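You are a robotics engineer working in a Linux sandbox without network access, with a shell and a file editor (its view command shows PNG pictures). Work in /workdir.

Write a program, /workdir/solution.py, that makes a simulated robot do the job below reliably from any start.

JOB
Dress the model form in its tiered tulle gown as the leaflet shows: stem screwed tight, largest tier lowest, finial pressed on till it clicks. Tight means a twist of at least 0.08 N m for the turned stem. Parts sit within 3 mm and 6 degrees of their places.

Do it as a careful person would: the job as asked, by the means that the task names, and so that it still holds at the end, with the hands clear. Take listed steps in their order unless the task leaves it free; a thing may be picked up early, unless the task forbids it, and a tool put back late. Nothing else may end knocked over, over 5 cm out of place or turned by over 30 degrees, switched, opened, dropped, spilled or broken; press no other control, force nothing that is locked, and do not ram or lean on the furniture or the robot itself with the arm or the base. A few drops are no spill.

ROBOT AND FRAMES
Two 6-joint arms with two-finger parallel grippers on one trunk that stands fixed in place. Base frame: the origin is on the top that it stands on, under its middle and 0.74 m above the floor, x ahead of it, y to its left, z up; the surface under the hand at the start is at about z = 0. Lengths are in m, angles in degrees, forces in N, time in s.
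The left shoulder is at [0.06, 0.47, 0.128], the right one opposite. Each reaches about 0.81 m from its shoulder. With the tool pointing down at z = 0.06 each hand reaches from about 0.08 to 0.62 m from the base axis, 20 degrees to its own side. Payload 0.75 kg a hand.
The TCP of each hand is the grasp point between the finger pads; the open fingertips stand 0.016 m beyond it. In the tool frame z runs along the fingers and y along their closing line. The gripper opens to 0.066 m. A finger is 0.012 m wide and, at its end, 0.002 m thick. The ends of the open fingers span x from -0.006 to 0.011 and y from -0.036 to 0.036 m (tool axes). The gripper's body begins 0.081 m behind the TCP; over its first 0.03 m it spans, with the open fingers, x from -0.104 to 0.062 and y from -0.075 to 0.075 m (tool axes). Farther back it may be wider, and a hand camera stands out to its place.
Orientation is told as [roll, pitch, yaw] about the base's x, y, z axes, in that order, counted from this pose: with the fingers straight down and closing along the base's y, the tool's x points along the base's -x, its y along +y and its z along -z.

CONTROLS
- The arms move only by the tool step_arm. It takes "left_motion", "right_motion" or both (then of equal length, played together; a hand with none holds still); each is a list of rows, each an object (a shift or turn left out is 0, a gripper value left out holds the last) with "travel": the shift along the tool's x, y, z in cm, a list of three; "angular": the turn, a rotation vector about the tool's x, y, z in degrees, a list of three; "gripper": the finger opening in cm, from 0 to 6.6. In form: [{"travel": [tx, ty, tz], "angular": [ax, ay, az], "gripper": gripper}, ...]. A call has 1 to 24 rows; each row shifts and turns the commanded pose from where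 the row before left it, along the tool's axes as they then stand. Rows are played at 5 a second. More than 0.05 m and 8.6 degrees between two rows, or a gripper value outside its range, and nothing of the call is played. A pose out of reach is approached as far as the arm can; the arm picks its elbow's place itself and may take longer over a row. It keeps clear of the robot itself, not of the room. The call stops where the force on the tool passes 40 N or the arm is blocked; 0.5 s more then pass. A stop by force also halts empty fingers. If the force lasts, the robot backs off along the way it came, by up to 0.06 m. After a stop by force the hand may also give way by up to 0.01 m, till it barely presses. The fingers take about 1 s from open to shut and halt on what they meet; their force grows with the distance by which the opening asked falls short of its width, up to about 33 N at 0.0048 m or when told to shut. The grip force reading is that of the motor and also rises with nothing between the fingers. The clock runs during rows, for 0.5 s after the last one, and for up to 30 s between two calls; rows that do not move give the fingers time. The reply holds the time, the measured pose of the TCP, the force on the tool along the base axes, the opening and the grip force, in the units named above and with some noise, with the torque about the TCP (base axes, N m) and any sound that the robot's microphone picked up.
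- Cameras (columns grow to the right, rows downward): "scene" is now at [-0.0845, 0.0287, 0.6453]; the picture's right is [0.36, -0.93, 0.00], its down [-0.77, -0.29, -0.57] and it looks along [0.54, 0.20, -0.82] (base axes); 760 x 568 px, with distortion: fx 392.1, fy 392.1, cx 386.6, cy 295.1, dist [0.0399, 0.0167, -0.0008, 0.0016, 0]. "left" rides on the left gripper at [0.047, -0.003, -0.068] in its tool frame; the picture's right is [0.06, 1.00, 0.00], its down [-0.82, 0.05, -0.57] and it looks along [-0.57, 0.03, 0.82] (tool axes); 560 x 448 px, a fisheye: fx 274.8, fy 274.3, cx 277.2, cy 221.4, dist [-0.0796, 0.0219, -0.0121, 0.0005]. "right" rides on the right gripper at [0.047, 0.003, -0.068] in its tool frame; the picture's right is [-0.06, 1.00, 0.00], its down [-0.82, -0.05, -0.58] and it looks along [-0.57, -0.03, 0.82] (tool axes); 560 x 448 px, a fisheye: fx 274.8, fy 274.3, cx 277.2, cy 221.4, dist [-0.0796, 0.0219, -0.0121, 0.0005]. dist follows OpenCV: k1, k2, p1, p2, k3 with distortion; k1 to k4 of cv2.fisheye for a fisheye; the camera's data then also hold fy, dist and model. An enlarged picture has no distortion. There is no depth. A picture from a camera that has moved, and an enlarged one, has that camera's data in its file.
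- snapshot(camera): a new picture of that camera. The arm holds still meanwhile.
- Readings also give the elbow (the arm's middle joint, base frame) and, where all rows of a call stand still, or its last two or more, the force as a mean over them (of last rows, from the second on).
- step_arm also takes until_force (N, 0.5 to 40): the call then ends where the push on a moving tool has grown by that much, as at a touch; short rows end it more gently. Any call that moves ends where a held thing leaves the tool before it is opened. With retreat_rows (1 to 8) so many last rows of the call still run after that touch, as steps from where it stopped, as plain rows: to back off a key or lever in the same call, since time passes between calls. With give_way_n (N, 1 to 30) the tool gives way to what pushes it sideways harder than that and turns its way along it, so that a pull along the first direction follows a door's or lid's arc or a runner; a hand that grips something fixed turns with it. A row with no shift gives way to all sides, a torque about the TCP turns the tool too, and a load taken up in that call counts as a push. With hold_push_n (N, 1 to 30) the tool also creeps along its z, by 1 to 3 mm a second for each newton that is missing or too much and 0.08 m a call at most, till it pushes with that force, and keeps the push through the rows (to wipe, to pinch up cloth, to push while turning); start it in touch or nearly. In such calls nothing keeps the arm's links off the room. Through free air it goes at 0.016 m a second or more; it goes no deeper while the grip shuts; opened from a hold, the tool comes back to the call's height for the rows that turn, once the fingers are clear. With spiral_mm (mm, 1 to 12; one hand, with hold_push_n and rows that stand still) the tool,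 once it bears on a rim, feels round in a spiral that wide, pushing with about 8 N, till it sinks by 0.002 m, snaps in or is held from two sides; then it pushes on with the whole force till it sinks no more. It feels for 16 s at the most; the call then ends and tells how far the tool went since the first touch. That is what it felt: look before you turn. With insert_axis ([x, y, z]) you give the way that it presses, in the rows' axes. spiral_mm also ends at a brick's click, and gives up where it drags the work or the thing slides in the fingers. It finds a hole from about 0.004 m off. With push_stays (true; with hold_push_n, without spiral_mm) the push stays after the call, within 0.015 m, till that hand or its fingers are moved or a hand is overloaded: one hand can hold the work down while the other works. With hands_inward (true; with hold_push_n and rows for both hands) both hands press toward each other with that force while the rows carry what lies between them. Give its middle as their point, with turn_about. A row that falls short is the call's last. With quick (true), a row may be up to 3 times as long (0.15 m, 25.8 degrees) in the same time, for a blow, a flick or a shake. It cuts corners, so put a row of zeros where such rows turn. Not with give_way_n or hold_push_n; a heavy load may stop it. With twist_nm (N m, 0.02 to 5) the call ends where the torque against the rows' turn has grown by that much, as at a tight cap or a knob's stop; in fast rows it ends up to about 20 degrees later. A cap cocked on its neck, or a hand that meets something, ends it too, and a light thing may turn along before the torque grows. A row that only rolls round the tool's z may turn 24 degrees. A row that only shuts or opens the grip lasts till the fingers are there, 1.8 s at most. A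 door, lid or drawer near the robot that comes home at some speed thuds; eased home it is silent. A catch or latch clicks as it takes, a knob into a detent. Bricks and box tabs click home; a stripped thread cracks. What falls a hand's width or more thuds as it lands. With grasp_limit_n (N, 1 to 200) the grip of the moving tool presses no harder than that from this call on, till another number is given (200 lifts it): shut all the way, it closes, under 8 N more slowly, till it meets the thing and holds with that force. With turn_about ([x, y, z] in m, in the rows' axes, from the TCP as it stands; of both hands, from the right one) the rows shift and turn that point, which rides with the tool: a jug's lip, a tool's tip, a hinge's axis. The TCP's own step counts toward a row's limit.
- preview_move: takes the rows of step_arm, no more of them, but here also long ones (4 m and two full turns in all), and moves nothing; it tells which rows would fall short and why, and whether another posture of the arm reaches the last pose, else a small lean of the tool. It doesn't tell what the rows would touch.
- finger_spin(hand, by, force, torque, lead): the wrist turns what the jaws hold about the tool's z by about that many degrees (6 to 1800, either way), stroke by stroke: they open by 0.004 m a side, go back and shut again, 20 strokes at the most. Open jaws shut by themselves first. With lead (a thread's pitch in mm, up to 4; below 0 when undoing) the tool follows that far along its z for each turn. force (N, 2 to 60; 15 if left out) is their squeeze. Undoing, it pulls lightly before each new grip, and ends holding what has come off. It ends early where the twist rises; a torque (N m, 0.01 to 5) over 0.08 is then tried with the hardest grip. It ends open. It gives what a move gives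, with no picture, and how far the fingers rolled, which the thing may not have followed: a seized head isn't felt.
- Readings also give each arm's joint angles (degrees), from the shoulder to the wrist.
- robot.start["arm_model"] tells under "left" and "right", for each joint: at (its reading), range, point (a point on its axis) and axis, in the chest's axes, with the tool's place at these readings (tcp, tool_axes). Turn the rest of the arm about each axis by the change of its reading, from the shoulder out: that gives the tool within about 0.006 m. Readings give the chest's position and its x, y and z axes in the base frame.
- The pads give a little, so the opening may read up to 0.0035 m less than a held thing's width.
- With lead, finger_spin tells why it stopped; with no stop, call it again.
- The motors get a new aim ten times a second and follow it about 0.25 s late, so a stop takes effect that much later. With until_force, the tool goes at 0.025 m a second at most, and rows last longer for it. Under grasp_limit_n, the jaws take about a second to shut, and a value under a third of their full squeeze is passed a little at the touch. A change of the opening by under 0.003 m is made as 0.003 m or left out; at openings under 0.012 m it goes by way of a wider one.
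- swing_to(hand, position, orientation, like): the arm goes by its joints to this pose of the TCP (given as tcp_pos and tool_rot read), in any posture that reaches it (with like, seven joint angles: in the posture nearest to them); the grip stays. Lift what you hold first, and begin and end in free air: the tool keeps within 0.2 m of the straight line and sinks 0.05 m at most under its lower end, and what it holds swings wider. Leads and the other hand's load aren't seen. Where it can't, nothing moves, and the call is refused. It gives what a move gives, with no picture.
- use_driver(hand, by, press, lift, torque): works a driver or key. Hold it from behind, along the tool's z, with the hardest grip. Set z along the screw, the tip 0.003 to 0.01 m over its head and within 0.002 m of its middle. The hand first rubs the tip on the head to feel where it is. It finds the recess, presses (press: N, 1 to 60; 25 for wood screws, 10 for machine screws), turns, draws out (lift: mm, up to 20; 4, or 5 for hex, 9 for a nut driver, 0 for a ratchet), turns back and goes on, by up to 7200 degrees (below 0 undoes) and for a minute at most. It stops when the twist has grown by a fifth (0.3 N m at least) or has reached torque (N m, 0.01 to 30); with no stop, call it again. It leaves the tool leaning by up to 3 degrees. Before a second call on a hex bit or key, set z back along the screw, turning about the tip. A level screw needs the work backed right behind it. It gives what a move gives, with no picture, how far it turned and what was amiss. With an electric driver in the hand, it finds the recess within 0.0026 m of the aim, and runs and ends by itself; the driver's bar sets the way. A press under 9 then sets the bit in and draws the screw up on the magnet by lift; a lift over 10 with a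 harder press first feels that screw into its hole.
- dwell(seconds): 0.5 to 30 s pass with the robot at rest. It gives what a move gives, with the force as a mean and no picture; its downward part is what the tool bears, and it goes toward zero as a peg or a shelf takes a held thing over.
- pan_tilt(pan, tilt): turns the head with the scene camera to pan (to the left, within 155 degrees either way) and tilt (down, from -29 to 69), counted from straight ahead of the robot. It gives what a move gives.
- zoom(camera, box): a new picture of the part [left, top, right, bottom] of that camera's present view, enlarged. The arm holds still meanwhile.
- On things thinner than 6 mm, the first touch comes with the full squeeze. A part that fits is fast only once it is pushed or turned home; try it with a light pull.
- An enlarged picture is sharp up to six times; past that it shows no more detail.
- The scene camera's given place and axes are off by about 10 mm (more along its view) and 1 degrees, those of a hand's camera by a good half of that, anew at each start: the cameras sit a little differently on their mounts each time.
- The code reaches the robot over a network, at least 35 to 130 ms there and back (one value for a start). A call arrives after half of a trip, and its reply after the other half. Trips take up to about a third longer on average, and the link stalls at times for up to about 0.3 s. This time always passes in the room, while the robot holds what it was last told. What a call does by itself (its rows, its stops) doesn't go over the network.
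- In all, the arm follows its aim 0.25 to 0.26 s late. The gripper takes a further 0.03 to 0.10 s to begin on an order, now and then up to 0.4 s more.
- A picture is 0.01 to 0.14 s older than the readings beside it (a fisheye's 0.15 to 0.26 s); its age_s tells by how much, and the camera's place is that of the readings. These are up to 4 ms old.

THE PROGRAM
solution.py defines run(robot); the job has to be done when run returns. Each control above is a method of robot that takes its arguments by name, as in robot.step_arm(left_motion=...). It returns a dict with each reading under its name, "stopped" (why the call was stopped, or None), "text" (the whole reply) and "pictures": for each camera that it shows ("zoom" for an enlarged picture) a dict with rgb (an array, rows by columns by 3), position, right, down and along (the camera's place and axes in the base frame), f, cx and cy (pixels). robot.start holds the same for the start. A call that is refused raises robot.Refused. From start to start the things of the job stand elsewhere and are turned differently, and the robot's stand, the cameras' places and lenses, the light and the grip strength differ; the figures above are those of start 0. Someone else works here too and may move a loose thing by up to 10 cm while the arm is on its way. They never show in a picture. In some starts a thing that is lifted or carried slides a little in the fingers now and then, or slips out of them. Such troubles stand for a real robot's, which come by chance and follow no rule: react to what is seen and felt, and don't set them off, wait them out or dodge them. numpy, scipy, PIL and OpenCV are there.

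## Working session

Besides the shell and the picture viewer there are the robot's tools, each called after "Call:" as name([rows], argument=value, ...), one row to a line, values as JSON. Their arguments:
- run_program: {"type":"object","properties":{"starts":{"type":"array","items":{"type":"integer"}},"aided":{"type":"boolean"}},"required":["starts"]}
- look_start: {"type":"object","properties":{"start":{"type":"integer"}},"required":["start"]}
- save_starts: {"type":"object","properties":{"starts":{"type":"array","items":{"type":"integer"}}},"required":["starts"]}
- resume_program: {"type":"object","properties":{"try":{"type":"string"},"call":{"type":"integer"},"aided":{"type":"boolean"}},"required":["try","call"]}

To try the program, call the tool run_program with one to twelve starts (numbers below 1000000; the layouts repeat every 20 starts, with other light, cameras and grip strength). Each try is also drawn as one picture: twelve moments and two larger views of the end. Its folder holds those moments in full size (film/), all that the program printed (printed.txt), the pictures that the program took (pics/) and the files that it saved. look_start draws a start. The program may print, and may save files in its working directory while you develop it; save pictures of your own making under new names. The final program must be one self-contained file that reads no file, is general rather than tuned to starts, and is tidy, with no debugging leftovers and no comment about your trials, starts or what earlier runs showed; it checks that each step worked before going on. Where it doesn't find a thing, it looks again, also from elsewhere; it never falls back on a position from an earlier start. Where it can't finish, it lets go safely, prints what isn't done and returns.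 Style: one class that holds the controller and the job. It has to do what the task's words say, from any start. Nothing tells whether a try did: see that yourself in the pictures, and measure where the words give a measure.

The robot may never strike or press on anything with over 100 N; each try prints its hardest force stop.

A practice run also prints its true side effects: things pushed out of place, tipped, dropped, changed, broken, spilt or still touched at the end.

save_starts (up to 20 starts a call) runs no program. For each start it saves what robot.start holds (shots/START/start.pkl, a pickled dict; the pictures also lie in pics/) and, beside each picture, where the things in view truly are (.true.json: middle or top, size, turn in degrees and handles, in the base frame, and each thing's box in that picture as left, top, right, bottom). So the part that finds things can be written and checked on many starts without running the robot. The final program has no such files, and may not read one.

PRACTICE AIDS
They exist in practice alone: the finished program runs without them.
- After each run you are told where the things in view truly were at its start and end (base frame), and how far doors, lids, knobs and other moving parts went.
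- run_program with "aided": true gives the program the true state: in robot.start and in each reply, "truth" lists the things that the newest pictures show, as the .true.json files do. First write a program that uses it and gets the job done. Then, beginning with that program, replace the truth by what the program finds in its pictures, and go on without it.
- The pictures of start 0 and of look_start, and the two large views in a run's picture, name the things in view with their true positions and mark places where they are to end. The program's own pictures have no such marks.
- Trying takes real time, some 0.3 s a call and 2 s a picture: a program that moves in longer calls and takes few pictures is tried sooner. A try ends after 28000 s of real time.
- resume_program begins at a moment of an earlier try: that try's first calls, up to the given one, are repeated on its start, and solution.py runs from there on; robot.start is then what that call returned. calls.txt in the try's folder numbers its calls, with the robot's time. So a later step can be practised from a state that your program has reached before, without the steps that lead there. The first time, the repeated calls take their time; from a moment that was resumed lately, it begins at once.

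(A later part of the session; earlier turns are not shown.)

```bash
cd /workdir/dev; ls; wc -l src/*; cat build.sh; cat src/a_head.py
```

```text
__pycache__
build.sh
core.py
dims.json
drift.py
e1.py
e2.py
e3.py
e4.py
e40.py
e41.py
e5.py
e6.py
fm.py
full.py
grid.py
harness.py
harness_old.py
items.pkl
kin.py
kin0.py
lg.sh
lib0.py
logmont.py
mont.py
mv1.py
mv2.py
mv3.py
mv4.py
prof.py
q.py
r1.py
r2.py
r2x.py
res5.pkl
src
src_bak1
src_bak2
src_bak3
src_bak4
src_bak5
src_bak6
src_bak7
t1.py
t10.py
t11.py
t12.py
t13.py
t14.py
t15.py
t16.py
t17.py
t18.py
t19.py
t2.py
t20.py
t3.py
t30.py
t31.py
t32.py
t33.py
t34.py
t35.py
t36.py
t37.py
t38.py
t39.py
t4.py
t40.py
t41.py
t42.py
t43.py
t44.py
t45.py
t46.py
t47.py
t48.py
t49.py
t5.py
t50.py
t51.py
t52.py
t53.py
t54.py
t55.py
t56.py
t57.py
t6.py
t7.py
t8.py
t9.py
tab.py
tiles.py
vis.py
x1.py
x10.py
x11.py
x12.py
x13.py
x14.py
x2.py
x3.py
x4.py
x5.py
x6.py
x7.py
x8.py
x9.py
  179 src/a_head.py
  192 src/b_geom.py
  188 src/c_vision.py
   63 src/d_colour.py
  437 src/e_ctrl.py
  151 src/f_find.py
  528 src/g_job.py
    4 src/z_run.py
 1742 total
#!/bin/bash
# build.sh [experiment.py]  -> solution.py
cd /workdir
if [ -n "$1" ]; then cat dev/src/[a-y]_*.py dev/harness.py "$1" > solution.py; else cat dev/src/[a-z]_*.py > solution.py; fi
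python3 -c "import ast;ast.parse(open('/workdir/solution.py').read())" && wc -l solution.py
"""Dresses the model form in its tiered tulle gown.

The head camera finds the parts, the hand cameras measure them by fitting their outlines, and the
same measurements calibrate both arms. Lengths are in m and angles in radians, except in the table
of parts, which is in mm.
"""
from types import SimpleNamespace as Record

import cv2
import numpy as np
from scipy.optimize import linear_sum_assignment
from scipy.spatial import ConvexHull
from scipy.spatial.transform import Rotation

DEG = np.pi / 180
UP = np.array([0.0, 0.0, 1.0])

# ---------------------------------------------------------------------------------- the robot
SHOULDER = {'left': np.array([0.06, 0.47, 0.128]), 'right': np.array([0.06, -0.47, 0.128])}
UPPER_ARM = np.array([0.05955, 0.0, 0.3])
FOREARM = 0.3
HAND = 0.2
PINCH = 0.015  # the fingers taper, so they hold this far beyond the TCP
WIDE_OPEN = 0.066
GRIP_FORCE = 22
TOUCH = 9  # a force that friction in the joints doesn't explain
BASE_ZONE = 0.235  # nearer to an arm's base than this, the robot may bar its gripper
LEAD = np.array([0.6, 6, 1.5, 0.6, 0.6, 0.6])  # how fast a command runs ahead to take up friction
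TOOL_DOWN = np.diag([-1.0, 1.0, -1.0])
JOINT_LOW = np.array([-150, -95, 34, -165, 12, -168]) * DEG
JOINT_HIGH = np.array([150, 66, 174, 165, 122, 168]) * DEG
PARKED = {'left': np.array([8, -25, 105, 0, 100, 0]) * DEG,
          'right': np.array([-3, -20, 105, 0, 95, 0]) * DEG}
LEANS = np.array([-38, -30, -20, -10, 0, 10, 20, 30, 40, 52])
SLANTS = np.unique([LEANS - 90, LEANS, LEANS + 90]) * DEG  # of the fingers against a part's axis
ENDWISE = len(SLANTS)  # one more way to hold a short part that lies: by its two ends
SKEWS = np.array([0, 15, -15, 30, -30]) * DEG  # the closing fingers turn a lying part so far
# Upright cylinders (x, y, radius, top) around the head's pole and the bases of the arms.
BODY = [(0.0, 0.0, 0.055, 0.8)] + [
    (x, y, radius, top) for x, y, _ in SHOULDER.values()
    for radius, top in ((0.108, 0.01), (0.088, 0.035), (0.072, 0.08), (0.05, 0.17))]
# How far off the robot may be. A hand: six joint zeros, then shift and turn of the arm's base
# and of the camera on its mount. The left base defines the frame that everything is kept in.
DOUBT = {
    'left': np.r_[0, .3, .3, 4, 3, 3, 0, 0, .7, .2, .2, 0, 6, 6, 6, .4, .4, .4],
    'right': np.r_[2, .3, .3, 4, 3, 3, 10, 10, .7, .2, .2, 0, 6, 6, 6, .4, .4, .4],
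    'scene': np.r_[np.zeros(12), 15, 15, 20, 1.5, 1.5, 1.5]}
DOUBT_UNITS = np.repeat([DEG, DEG, 0.001, DEG, 0.001, DEG], 3)


# ---------------------------------------------------------------------------------- the parts
def peg(z):
    return [(6, z, 'rs'), (6, z + 10, 'rs'), (4, z + 12, 'r'), (0, z + 12, '')]


def tier(label, radius, top, base):
    drop = top - 16
    return Record(
        label=label, pivot=top - 2, ball=26, rings=[(16.33, top - 15.2)],
        profile=[(0, 0, ''), (radius, 0, ''), (15.92, drop, 's'), (15.92, top - 0.8, 'rs'),
                 (15.14, top, 'r')] + peg(top),
        body=[(radius + 2, 0), (0.93 * radius, 0.35 * drop), (0.74 * radius, 0.62 * drop),
              (0.5 * radius, 0.84 * drop), (16, top)], colours=['black'], tilts=[0],
        hull=[(radius, 0.35 * drop), (0.9 * radius, 0.62 * drop), (0.7 * radius, 0.84 * drop),
              (0.46 * radius, drop), (16, top + 12)],
        grip=top - 9, width=32, mouth=top - 22, base=base, slide=12)


# In the order of the leaflet. Heights count from a part's bottom.
# profile: (radius, height, marks) from the bottom up; 'r' marks a rim that shows as an edge and
#   's' a side, up to the next row, that shows in silhouette. rings: thin bright lines.
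# pivot, ball: height of the point that tells its position, and radius of a close look round it.
# body: (radius, height) round what has its colours. tilts: how it can rest, the usual way first.
# hull: (radius, top) of cylinders that enclose it. grip, width: where it is held.
# mouth: where its hole begins. slide: how far that goes over the peg below it.
# base: the height of its bottom over the table when it is on the form.
SHAPES = {
    'foot': Record(
        label='foot', pivot=16, ball=62, rings=[],
        profile=[(0, 0, ''), (53.9, 0, 'rs'), (53.9, 10, 'rs'), (48.1, 16, ''), (3.5, 20, 's'),
                 (3.5, 31.8, 'rs'), (2.9, 32.4, 'r'), (0, 32.4, '')],
        body=[(54, 0), (54, 10), (48, 16)], colours=['black'], tilts=[0],
        hull=[(54, 20), (4, 33)], grip=25, width=7, mouth=0, base=0, slide=0),
    'stem': Record(
        label='turned stem', pivot=26, ball=33, rings=[],
        profile=[(0, 8, ''), (4.05, 8, ''), (4.05, 0, 'r'), (12.75, 0, 'rs'), (13.6, 1.1, 'rs'),
                 (13.6, 12.1, 's'), (11.9, 15.4, 'rs'), (13.6, 18, 's'), (13.6, 38.9, 'rs'),
                 (12.75, 40, 'r')] + peg(40),
        body=[(13.6, 0), (13.6, 40)], colours=['brown'], tilts=[90, 0],
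        hull=[(14, 52)], grip=26, width=27, mouth=0, base=20, slide=12.5),
    'cage': Record(
        label='hoop cage', pivot=60, ball=26, rings=[],
        profile=[(0, 42, ''), (16.1, 42, 's'), (16.1, 63.2, 'rs'), (15.3, 64, 'r')] + peg(64),
        body=[(56, 0), (48, 18), (34, 32), (16, 64)], colours=['pale'], tilts=[0],
        hull=[(56, 18), (48, 32), (34, 46), (16, 76)],
        grip=55, width=32, mouth=40, base=20, slide=12),
    'largest': tier('largest tier', 80, 100, 6),
    'large': tier('large tier', 75, 80, 48),
    'medium': tier('medium tier', 64, 67, 83),
    'small': tier('small tier', 51, 53, 119),
    'sash': Record(
        label='satin sash', pivot=14, ball=26, rings=[(17.1, 0.9), (17.1, 14.7)],
        profile=[(0, 0, ''), (17.05, 0, 's'), (17.05, 15, 's'), (16.05, 16, 'r')] + peg(16),
        body=[(17, 0), (17, 16)], colours=['purple'], tilts=[0, 90],
        hull=[(17, 28)], grip=8, width=34, mouth=0, base=172, slide=12),
    'bodice': Record(
        label='bodice', pivot=66, ball=48, rings=[],
        profile=[(0, 12, ''), (6.3, 12, ''), (6.3, 0, 'r'), (15.5, 0, 'r'), (22, 42, ''),
                 (12, 52, 's'), (12, 52.9, 'r'), (7.5, 52.9, 'rs'), (7.5, 71, 'rs'),
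                 (6.25, 72.1, 'r'), (2.93, 72.1, 'rs'), (2.93, 79.05, 'rs'), (2, 80, 'r'),
                 (0, 80, '')],
        body=[(16, 0), (22, 42), (7.5, 71), (3, 80)], colours=['purple', 'pale'],
        tilts=[0, 79, 110], hull=[(26, 50), (8, 80)],
        grip=61, width=15, mouth=0, base=188, slide=12),
    'ruff': Record(
        label='neck ruff', pivot=7, ball=22, rings=[],
        profile=[(7.88, 0, 'rs'), (27, 0, ''), (12.05, 3.5, 'rs'), (12.05, 11, 'r'),
                 (7.88, 11, 'r'), (7.88, 0, '')],
        body=[(28, 0), (12, 11)], colours=['black'], tilts=[0],
        hull=[(29, 4), (12, 11)], grip=7.5, width=24, mouth=0, base=240.7, slide=19),
    'choker': Record(
        label='pearl choker', pivot=4, ball=20, rings=[],
        profile=[(7.9, 0, 'rs'), (11.6, 0, ''), (11.6, 5, ''), (9.65, 8.1, 'r'), (7.9, 8.1, 'r'),
                 (7.9, 0, '')],
        body=[(11.5, 2), (11.5, 6), (9.5, 0)], colours=['pale'], tilts=[0],
        hull=[(12, 8)], grip=3.5, width=23, mouth=0, base=251.3, slide=8.7),
    'finial': Record(
        label='finial', pivot=13, ball=21, rings=[],
        profile=[(0, 8, ''), (3.28, 8, ''), (3.28, 0, 'r'), (9.44, 0, 'rs'), (9.88, 1.1, 's'),
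                 (9.88, 12, 'rs'), (4.9, 15, 'rs'), (4.9, 16, 'rs'), (7.41, 20, 'rs'),
                 (4.9, 24.5, 'r'), (0, 26, '')],
        body=[(10, 0), (10, 12), (7.4, 20), (4.9, 24.5)], colours=['brown'], tilts=[90, 0],
        hull=[(10, 26)], grip=7.5, width=20, mouth=0, base=260, slide=8)}
# How parts look in their places. From near by, the foot's gold line shows, and the neck and its
# pin show through ruff and choker. probes: a ring on the part and one on the pale neck, whose
# lightness tells that the part is there.
IN_PLACE = {
    'foot': dict(
        profile=[(0, 0, ''), (53.9, 0, 'rs'), (53.9, 10, 'rs'), (48.1, 15.2, ''), (0, 20, '')],
        rings=[(46.85, 15.6)]),
    'ruff': dict(
        profile=[(0, 0, ''), (27, 0, ''), (12.1, 3.2, 'rs'), (12.1, 11, 'r'), (7.88, 11, 'r'),
                 (7.5, 11, 's'), (7.5, 18.1, 'rs'), (6.25, 19.2, 'r'), (2.9, 19.2, 'rs'),
                 (2.9, 26.1, 'rs'), (2, 27.1, 'r'), (0, 27.1, '')],
        probes=[(12, 6.5), (5, 19.2)]),
    'choker': dict(
        profile=[(0, -11, ''), (27, -11, ''), (12.15, -7.5, 'rs'), (12.15, 0.5, 'r'),
                 (11.6, 0.6, ''), (11.6, 5, ''), (9.62, 8.1, 'r'), (7.8, 8.1, 'r'), (6.25, 8.7, ''),
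                 (2.88, 8.7, 'rs'), (2.88, 15.6, 'rs'), (2, 16.66, 'r'), (0, 16.66, '')],
        probes=[(11.3, 2), (5, 8.7)])}
WORN = {name: Record(**{**vars(shape), **IN_PLACE.get(name, {})}) for name, shape in SHAPES.items()}
# The bodice isn't round, but it lies on its front or back and then shows its full width.
LYING = {'bodice': Record(**{**vars(SHAPES['bodice']), 'profile': [
    *SHAPES['bodice'].profile[:3], (16, 0, 'rs'), (18.2, 10, 's'), (21.1, 20, 's'), (23.8, 30, 's'),
    (26.2, 41, ''), *SHAPES['bodice'].profile[5:]]})}
FLAT = ('ruff', 'choker')
# The least, usual and greatest lean of the fingers (degrees), with play for a misjudged tilt.
LEAN_RANGES = {**dict.fromkeys(SHAPES, (-43, 10, 57)), **dict.fromkeys(FLAT, (-43, 0, 15)),
               'bodice': (-54, 10, 84)}
UNFASTENED = {'stem': 0.0045, 'finial': 0.0015}  # how high these stand till screwed or pressed
FINIAL_KNOB = Record(height=24, width=0.02, beyond=0.008)  # a grasp that clears its shoulder
HEM = 0.08
THREAD_LEAD = 0.0015
TIGHT, FIRM = 0.135, 0.18  # the least and the wanted twist as read (N m); 0.025 of it is friction
# Middle and spread of lightness, red over green and blue over green (logarithms), against wood.
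COLOURS = {'wood': ((0, 0, 0), (0.25, 0.04, 0.05)),
           'shade': ((-0.35, -0.03, 0.05), (0.2, 0.035, 0.05)),
           'black': ((-0.42, -0.18, 0.245), (0.3, 0.05, 0.06)),
           'brown': ((-0.42, 0.09, 0.04), (0.22, 0.055, 0.08)),
           'pale': ((0.4, -0.12, 0.12), (0.25, 0.05, 0.06)),
           'purple': ((-0.1, 0.08, 0.65), (0.35, 0.11, 0.17))}
# The stretch of table that is searched: its middle and half its size.
TABLE_MIDDLE, TABLE_REACH = np.array([0.28, 0.18, 0.02]), np.array([0.28, 0.5])


class Setback(Exception):
    """A step did not work out."""
```

```bash
cd /workdir/dev; cat src/e_ctrl.py
```

```text
class Dresser:
    """The controller of both arms and the job that it does."""

    def __init__(self, robot):
        self.robot = robot
        self.arms = {side: Record(side=side, sag=np.zeros(6), load=None, calibrated=False,
                                  adrift=False, snags=[]) for side in SHOULDER}
        self.clicked = False
        self.read(robot.start)
        self.lenses = dict(robot.start['pictures'])
        for side, arm in self.arms.items():
            arm.aim = arm.joints
            tcp, axes, _, _ = arm_chain(arm.joints)
            arm.camera_place = undo(axes, self.lenses[side]['position'] - SHOULDER[side] - tcp)
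            arm.camera_axes = axes.T @ camera_axes(self.lenses[side])
        self.errors = {camera: np.zeros(18) for camera in DOUBT}
        self.sightings, self.marks, self.tower = [], [], []
        self.ground = self.area = None  # what the parts covered at first, and along with now
        self.parts = {name: Record(name=name, shape=shape, pivot=TABLE_MIDDLE, axis=UP, lost=True,
                                   mark=None, fit=None, refuted=[])
                      for name, shape in SHAPES.items()}

    # ------------------------------------------------------------------------------ readings
    def read(self, reply):
        for side, arm in self.arms.items():
            axes = euler('xyz', *np.radians(reply[side + '_tool_rot'])) @ TOOL_DOWN
            arm.joints = arm_joints(reply[side + '_tcp_pos'] - SHOULDER[side], axes)
            arm.angles, arm.width = reply[side + '_joint angles'], reply[side + '_grip_width']
        sounds = reply.get('text', '').partition('heard:')[2]
        self.clicked |= 'snap' in sounds or 'click' in sounds
        return reply

    def tool_pose(self, side, joints=None, errors=None):
        """Where a tool truly is at these readings, or now."""
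        joints = self.arms[side].joints if joints is None else joints
        errors = self.errors[side] if errors is None else errors
        tcp, axes, _, _ = arm_chain(joints + errors[:6])
        tilt = spin(errors[9:12])
        return SHOULDER[side] + errors[6:9] + apply(tilt, tcp), tilt @ axes

    def joints_for(self, side, tcp, axes):
        """The readings at which a tool truly has this pose."""
        errors = self.errors[side]
        tilt = spin(errors[9:12])
        from_shoulder = undo(tilt, tcp - SHOULDER[side] - errors[6:9])
        return arm_joints(from_shoulder, tilt.T @ axes) - errors[:6]

    def camera_reading(self, camera, picture):
        """Six numbers that tell where the robot takes a camera to be."""
        place, axes = np.array(picture['position']), camera_axes(picture)
        if camera == 'scene':
            return np.r_[place, Rotation.from_matrix(axes).as_rotvec()]
        arm = self.arms[camera]
        tool = axes @ arm.camera_axes.T
        return arm_joints(place - tool @ arm.camera_place - SHOULDER[camera], tool)

    def camera_pose(self, camera, reading=None, errors=None):
        """Where a camera truly is at a reading, or now."""
        errors = self.errors[camera] if errors is None else errors
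        if camera == 'scene':
            if reading is None:
                reading = self.camera_reading(camera, self.lenses[camera])
            place, axes = reading[..., :3], spin(reading[..., 3:])
        else:
            arm = self.arms[camera]
            tcp, tool = self.tool_pose(camera, reading, errors)
            place, axes = tcp + tool @ arm.camera_place, tool @ arm.camera_axes
        return place + axes @ errors[12:15], axes @ spin(errors[15:])

    # ------------------------------------------------------------------------------ calibration
    def misfit(self, camera, seen, errors, marks):
        """By how many standard deviations a camera's sightings miss their upright landmarks."""
        place, axes = self.camera_pose(camera, seen.reading, errors)
        miss = undo(axes, marks - place) - seen.pivot
        tilt = undo(seen.across, np.cross(seen.axis, axes[:, 2]))
        return apply(seen.weights, np.c_[miss, tilt])

    def calibrate(self):
        """Finds the robot's errors and the landmarks' places that best explain all sightings."""
        first_mark = 18 * len(DOUBT)
        doubt = np.concatenate([DOUBT[camera] * DOUBT_UNITS + 1e-7 for camera in DOUBT]
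                               + [[1, 1, mark.doubt] for mark in self.marks])
        state = np.concatenate(list(self.errors.values()) + [mark.place for mark in self.marks])
        expected = np.r_[np.zeros(first_mark), state[first_mark:]]
        expected[first_mark + 2::3] = [mark.height for mark in self.marks]
        groups = []
        for index, camera in enumerate(DOUBT):
            fits = [vars(fit) for fit in self.sightings if fit.camera == camera]
            if fits:
                keys = ('reading', 'pivot', 'axis', 'across', 'weights', 'mark')
                seen = Record(**{key: np.array([fit[key] for fit in fits]) for key in keys})
                own = np.tile(18 * index + np.arange(18), (len(fits), 1))
                columns = np.c_[own, first_mark + 3 * seen.mark[:, None] + [0, 1, 2]]
                groups.append((camera, seen, columns))
        for tolerance in (1e5, 1e3, 100, 15, 15):
            normal, pull = np.diag(doubt ** -2.0), (expected - state) / doubt ** 2
            for camera, seen, columns in groups:
                nudged = state[columns] + np.vstack([np.zeros(21), 1e-6 * np.eye(21)])[:, None]
                misses = np.array([self.misfit(camera, seen, x[0, :18], x[:, 18:]) for x in nudged])
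                slopes = np.moveaxis(misses[1:] - misses[0], 0, 1) / 1e-6
                trust = 1 / (1 + np.sum(misses[0] ** 2, 1) / tolerance)
                for at, slope, miss, weight in zip(columns, slopes, misses[0], trust):
                    normal[np.ix_(at, at)] += weight * slope @ slope.T
                    pull[at] -= weight * slope @ miss
            state = state + np.linalg.solve(normal, pull)
        self.errors = dict(zip(DOUBT, state[:first_mark].reshape(-1, 18)))
        for mark, place in zip(self.marks, state[first_mark:].reshape(-1, 3)):
            mark.place = place
        for part in self.parts.values():
            if part.mark is not None:
                part.pivot, part.axis = self.marks[part.mark].place, UP
            elif part.fit is not None:
                part.pivot, part.axis = self.resting_pose(part, part.fit)

    def seen_pose(self, fit):
        """The pivot and axis of a fitted outline in the base frame."""
        place, axes = self.camera_pose(fit.camera, fit.reading)
        return place + axes @ fit.pivot, axes @ fit.axis

    def level(self, part, axis):
        """The height that a part's pivot has on the form or, if it isn't there, on the table."""
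        return self.home(part)[2] if part in self.tower else resting_height(part.shape, axis)

    def resting_pose(self, part, fit):
        """The same as seen_pose, but the head camera takes the distance from the part's level."""
        pivot, axis = self.seen_pose(fit)
        if fit.camera != 'scene':
            return pivot, axis
        axis = UP if axis[2] > np.cos(15 * DEG) else axis
        eye, _ = self.camera_pose(fit.camera, fit.reading)
        return eye + (pivot - eye) * (eye[2] - self.level(part, axis)) / (eye[2] - pivot[2]), axis

    def note(self, part, fit):
        """Takes over where a part was seen. One that stands upright also serves as a landmark."""
        pivot, axis = self.resting_pose(part, fit)
        height = self.level(part, UP)
        standing = axis[2] > np.cos(15 * DEG)
        if all(arm.calibrated for arm in self.arms.values()):
            standing &= abs(pivot[2] - height) < 0.005
            if length(pivot - part.pivot) > 0.004:
                part.mark = None
        if part.lost or not standing:
            part.mark = None
        part.fit, part.lost = fit, False
        if standing:
            if part.mark is None:
                part.mark = len(self.marks)
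                doubt = 0.0005 if part in self.tower[1:] else 0.0002
                self.marks.append(Record(place=pivot, height=height, doubt=doubt))
            fit.mark = part.mark
            fit.across, fit.weights = fit_weights(fit)
            self.sightings.append(fit)
        self.calibrate()

    # ------------------------------------------------------------------------------ looking
    def view(self, camera, point, radius):
        """An enlarged picture of a ball, or None if that camera doesn't see it."""
        place, axes = self.camera_pose(camera)
        lens, local = self.lenses[camera], undo(axes, point - place)
        size = np.array(lens['rgb'].shape[1::-1])
        middle = lens_pixel(lens, local)
        if local[2] < 0.03 or (middle < 15).any() or (middle > size - 15).any():
            return None
        across = align(UP, unit(local))[:, :2].T * radius
        half = np.max([abs(lens_pixel(lens, local + way) - middle) for way in across], 0)
        half = size * np.clip((half / size).max(), 1 / 12, 0.49)
        middle = np.clip(middle, half, size - half)
        box = np.r_[middle - half, middle + half].astype(int).tolist()
        picture = self.robot.zoom(camera=camera, box=box)['pictures']['zoom']
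        rgb, reading = picture['rgb'], self.camera_reading(camera, picture)
        place, axes = self.camera_pose(camera, reading)
        return Record(camera=camera, reading=reading, place=place, axes=axes, f=picture['f'],
                      centre=np.array([picture['cx'], picture['cy']]), rgb=rgb, blurred={},
                      fields={}, size=np.array(rgb.shape[1::-1]), tone=np.log(rgb + np.float32(25)))

    def fit_in(self, view, shape, pivot, axes, reach, tilt_doubt):
        """Seeks a part in a view, within reach of a place and with its axis near one of axes."""
        axes = np.atleast_2d(axes)
        if abs(axes[:, 2].mean()) < 0.5:
            shape = LYING.get(shape.label, shape)
        fit = best_fit(view, shape, (pivot - view.place) @ view.axes, axes @ view.axes, reach,
                       tilt_doubt)
        if fit:
            fit.camera, fit.reading = view.camera, view.reading
        return fit

    def sight(self, camera, shape, pivot, axis, reach=0.008, tilt_doubt=0.05):
        """Measures a part that should be near a pose. None if it isn't there."""
        for search in [reach] + [0.005] * (reach > 0.025):
            view = self.view(camera, pivot, shape.ball / 1000 + search)
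            fit = view and self.fit_in(view, shape, pivot, axis, search, tilt_doubt)
            if not fit or fit.power < 0.27:
                return None
            pivot, axis = self.seen_pose(fit)
        return fit if fit.power > 0.33 and lightness_agrees(view, shape, fit) else None

    # ------------------------------------------------------------------------------ room
    def obstacles(self, but=()):
        """Cylinders around the robot's body and the parts that stand about."""
        held = [arm.load.part for arm in self.arms.values() if arm.load]
        cylinders = list(BODY)
        for part in self.parts.values():
            if not part.lost and part not in [*held, *but]:
                cylinders += hull_cylinders(part.shape, part.pivot, part.axis)
        return cylinders

    def outside(self, points):
        """How far points lie outside the area of the parts."""
        sides = self.area.equations
        return (points[..., :2] @ sides[:, :2].T + sides[:, 2]).max(-1)

    def clearance(self, side, joints, points, cylinders):
        """For each posture, how near the arm and these points (tool axes) come to anything.
        Outside the parts' area low things may stand, and behind it tall ones."""
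        tcp, axes = self.tool_pose(side, joints)
        _, _, wrist, elbow = arm_chain(joints)
        hand = tcp[:, None] + np.einsum('nij,pj->npi', axes, points)
        links = [elbow * share for share in (0.5, 0.75)]
        links += [elbow + (wrist - elbow) * share for share in np.linspace(0, 1, 7)]
        links = SHOULDER[side] + np.stack(links, 1)
        x, z = hand[..., 0], hand[..., 2]
        room = [gap(hand, cylinders), np.where(points[:, 2] < -0.02, z, z + 0.02)]
        if self.area:
            room += [np.maximum(0.04 - self.outside(hand), z - 0.055),
                     np.maximum(self.area.max_bound[0] + 0.025 + 0.2 * z - x, z - 0.3)]
        return np.minimum(np.min(room, (0, 2)), gap(links, cylinders).min(1) - 0.04)

    def permitted(self, arm, tcp, axes):
        """Whether the robot lets a hand come down to a pose, and a little nearer to its base."""
        tcp = tcp + 0.004 * unit((SHOULDER[arm.side] - tcp) * [1, 1, 0])
        way = self.joints_for(arm.side, tcp + np.linspace(0.06, -0.002, 4)[:, None] * UP, axes)
        if base_distance(way).min() > BASE_ZONE:
            return True
        rows = motion_rows(np.vstack([np.linspace(arm.aim, way[0], 4), way[1:]]))
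        return 'body' not in self.robot.preview_move(**{arm.side + '_motion': rows})['text']

    # ------------------------------------------------------------------------------ moving
    def send(self, arm, rows, **options):
        """Has an arm play rows. Gives the reply; a stop raises a Setback."""
        reply = self.read(self.robot.step_arm(**{arm.side + '_motion': rows}, **options))
        if reply['stopped'] or 'out of reach' in reply['text']:
            arm.aim, arm.adrift = arm.joints, True
            raise Setback(f"the {arm.side} arm stopped: {reply['stopped'] or 'out of reach'}")
        return reply

    def play(self, arm, path, grip=None, rest=0):
        """Commands a path of joint angles. Gives the last reply."""
        knots = np.array([arm.aim, *path])
        fine = np.vstack([np.linspace(a, b, 8, endpoint=False) for a, b in zip(knots, knots[1:])]
                         + [knots[-1:]])
        shifts, turns = pose_steps(fine)
        effort = np.r_[0, np.cumsum(np.maximum(length(shifts) / 0.035, length(turns) / 7.5))]
        stops = np.linspace(0, effort[-1], int(effort[-1]) + 2)
        aims = np.stack([np.interp(stops, effort, joint) for joint in fine.T], 1)
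        rows = motion_rows(aims) + [{'travel': [0, 0, 0]}] * rest
        if grip is not None:
            rows[0]['gripper'] = 100 * grip
        for first in range(0, len(rows), 24):
            reply = self.send(arm, rows[first:first + 24])
        arm.aim = aims[-1]
        return reply

    @staticmethod
    def friction(joints):
        """By how much each joint trails its command when it moves back and when it moves on."""
        tcp, _, wrist, elbow = arm_chain(joints)
        outward = np.array([np.cos(joints[0]), np.sin(joints[0]), 0])
        load = (0.68 * elbow + 0.65 * wrist + 0.32 * tcp) @ outward
        return (np.array([-0.18, -0.1 - 3.2 * load, -0.35, -0.15, -0.22, -0.18]) * DEG,
                np.array([0.18, 0.45, 0.35, 0.15, 0.22, 0.18]) * DEG)

    def follow(self, arm, path, **options):
        """Moves along a path of joint angles, commanding as far ahead as friction asks for."""
        lag, before, aims = arm.aim - arm.joints - arm.sag, arm.joints, []
        for last, goal in zip([before, *path], path):
            lag = np.clip(lag + LEAD * (goal - last), *self.friction(goal))
            aims.append(goal + arm.sag + lag)
        reply = self.play(arm, aims, **options)
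        back, on = self.friction(arm.joints)
        way = path[-1] - (path[-2] if len(path) > 1 else before)
        moved = (abs(arm.joints - before) > 0.15 * DEG) & (abs(way) > 0.1 * DEG)
        lag = arm.aim - arm.joints
        arm.sag = np.where(moved, lag - np.where(way > 0, on, back),
                           np.clip(arm.sag, lag - on, lag - back))
        return reply

    def line(self, arm, tcp, axes):
        """Joint angles along the straight way to a pose."""
        start, start_axes = self.tool_pose(arm.side)
        share = np.linspace(0, 1, int(length(tcp - start) / 0.02) + 2)[1:, None]
        turns = spin(share * Rotation.from_matrix(axes @ start_axes.T).as_rotvec())
        path = self.joints_for(arm.side, start + share * (tcp - start), turns @ start_axes)
        if joint_room(path).min() < -4 * DEG:
            raise Setback(f'the {arm.side} arm does not reach')
        return path

    def settle(self, arm, tcp, axes, within):
        """Brings the fingertips that near to a pose, or to rest over what they meet before."""
        for attempt in range(12):
            now, now_axes = self.tool_pose(arm.side)
            miss = now - tcp + PINCH * (now_axes - axes)[:, 2]
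            if length(miss * [1, 1, 0.7]) < within * max(1, attempt / 4):
                return
            sag, reply = arm.sag, self.follow(arm, self.line(arm, tcp, axes), rest=2)
            over = self.tool_pose(arm.side)[0][2] - tcp[2]
            if reply[arm.side + '_mean force'][2] > TOUCH and over > 0.0005:
                arm.sag, tcp = sag, tcp + (over + 0.0007) * UP
                self.follow(arm, self.line(arm, tcp, axes), rest=2)

    def shift(self, arm, way, **options):
        tcp, axes = self.tool_pose(arm.side)
        return self.follow(arm, self.line(arm, tcp + way, axes), **options)

    def rise(self, side, joints, level):
        """Joint angles straight up to a level; where the arm runs out, up from the shoulder."""
        tcp, axes = self.tool_pose(side, joints)
        path, straight = [joints], True
        for height in np.arange(0.02, level - tcp[2] + 0.015, 0.02):
            goal = self.joints_for(side, tcp + height * UP, axes)
            straight = straight and joint_room(goal) > -2 * DEG
            fold = np.clip(JOINT_LOW[2] - path[-1][2], 0, 0.2) * np.array([0, -0.5, 1, 0, -0.5, 0])
            path.append(goal if straight else path[-1] + fold - [0, 0.045, 0, 0, 0, 0])

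    def route(self, arm, start, goal, points):
        """The room that a way between two postures leaves, and that way: up as far as needed,
        across, and down."""
        cylinders, best = self.obstacles(), None
        wanted = 0.03 if arm.calibrated else 0.06
        for level in np.arange(0.04, 0.47, 0.03):
            up, down = self.rise(arm.side, start, level), self.rise(arm.side, goal, level)
            count = int(abs(down[-1] - up[-1]).max() / (5 * DEG)) + 8
            across = np.linspace(up[-1], down[-1], count)
            gaps = [self.clearance(arm.side, leg, points, cylinders) for leg in (up, across, down)]
            room = min(gaps[1].min(), *(leg.min() + max(wanted - leg[0], 0) for leg in gaps[::2]))
            if best is None or room > best[0] + 0.002:
                best = room, [*up[1:], *down[::-1]]
            if room > wanted - 0.003:
                break
        return best

    def travel(self, arm, goal, **options):
        """Goes to a posture; by way of the parked one if there is no room otherwise."""
        points = hand_points(max(arm.width, options.get('grip', 0)))
        if arm.load:
            load = arm.load
            points = np.vstack([points, hull_points(load.part.shape, load.pivot, load.axis)])
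        for stops in ([arm.joints, goal], [arm.joints, PARKED[arm.side], goal]):
            rooms, paths = zip(*(self.route(arm, a, b, points) for a, b in zip(stops, stops[1:])))
            if min(rooms) > 0.005:
                self.follow(arm, sum(paths, []), rest=2, **options)
                return
        arm.snags.append(goal)
        raise Setback(f'the {arm.side} arm finds no free way')

    def realign(self, arm):
        """Commands the pose that an arm has, so that its command is known again."""
        tcp, axes, _, _ = arm_chain(arm.joints + arm.sag)
        turn = Rotation.from_matrix(axes @ TOOL_DOWN).as_euler('xyz', degrees=True)
        arm.aim = arm.joints + arm.sag
        self.read(self.robot.swing_to(hand=arm.side, position=(SHOULDER[arm.side] + tcp).tolist(),
                                      orientation=turn.tolist(), like=list(arm.angles)))
        arm.adrift = False

    @staticmethod
    def from_parked(arm):
        return abs(arm.joints - PARKED[arm.side]).max()

    def park(self, arm):
        if self.from_parked(arm) > 4 * DEG:
            self.travel(arm, PARKED[arm.side])

    def park_both(self):
        for arm in sorted(self.arms.values(), key=self.from_parked, reverse=True):
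            self.park(arm)

    def use(self, side):
        """Clears the way for one arm."""
        self.park(self.arms['right' if side == 'left' else 'left'])
        return self.arms[side]

    def viewpoints(self, arm, point, distance):
        """Postures with room to spare from which a hand's camera looks at a point."""
        heading, lean = np.meshgrid(np.arange(24) * 15 * DEG, np.array([-15, 0, 15, 30]) * DEG)
        axes = tool_axes(heading.ravel(), lean.ravel())
        tcp = point - distance * unit(axes[..., 2] - 0.2 * axes[..., 0])
        joints = self.joints_for(arm.side, tcp, axes)
        joints = joints[(joint_room(joints) > 8 * DEG) & (base_distance(joints) > BASE_ZONE)]
        if len(joints) == 0:
            return joints
        room = self.clearance(arm.side, joints, hand_points(WIDE_OPEN), self.obstacles())
        return joints[room > (0.025 if arm.calibrated else 0.05)]

    def in_open_view(self, side, point):
        """Whether a point lies in the half of a hand's picture that the fingers leave free."""
        place, axes = self.camera_pose(side)
        local = undo(axes, point - place)
        return local[1] < -0.05 * local[2] and abs(local[0]) < local[2] < 0.35

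    def calibrate_arm(self, arm):
        """Looks at the big parts from postures as different as can be."""
        marks = [part for part in self.parts.values()
                 if part.shape.hull[0][0] > 50 and part.mark is not None and not part.lost]
        options = [(part, joints) for part in marks if part.name != 'foot'
                   for joints in self.viewpoints(arm, part.pivot, 0.1)
                   if abs(joints[5]) < 110 * DEG and abs(joints[3]) < 60 * DEG]
        postures, seen, weights = [], {}, np.array([1.5, 1, 1, 1, 1.5, 0.5])
        for _ in range(10):
            if not options or len(postures) == 6:
                break
            choices = np.array([joints for _, joints in options])
            merit = -posture_cost(choices)
            if postures:
                merit = length((choices[:, None] - postures) * weights).min(1)
            part, joints = options[merit.argmax()]
            self.travel(arm, joints, grip=WIDE_OPEN)
            near = [other for other in marks if other is part
                    or self.in_open_view(arm.side, other.pivot)]
            for other in sorted(near, key=lambda other: length(other.pivot - part.pivot))[:3]:
                reach = (0.06, 0.045, 0.03, 0.02)[min(len(postures), 3)]
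                fit = self.sight(arm.side, other.shape, other.pivot, UP, reach, 0.1)
                if fit:
                    self.note(other, fit)
                    seen[other.name] = other
                if other is part and fit:
                    postures.append(joints)
                elif other is part:
                    options = [option for option in options if option[0] is not part]
        self.park(arm)
        for part in seen.values():
            if not self.sight('scene', part.shape, part.pivot, UP, 0.004):
                self.sightings = [fit for fit in self.sightings
                                  if fit.camera != arm.side or fit.mark != part.mark]
        self.calibrate()
        arm.calibrated = True
```

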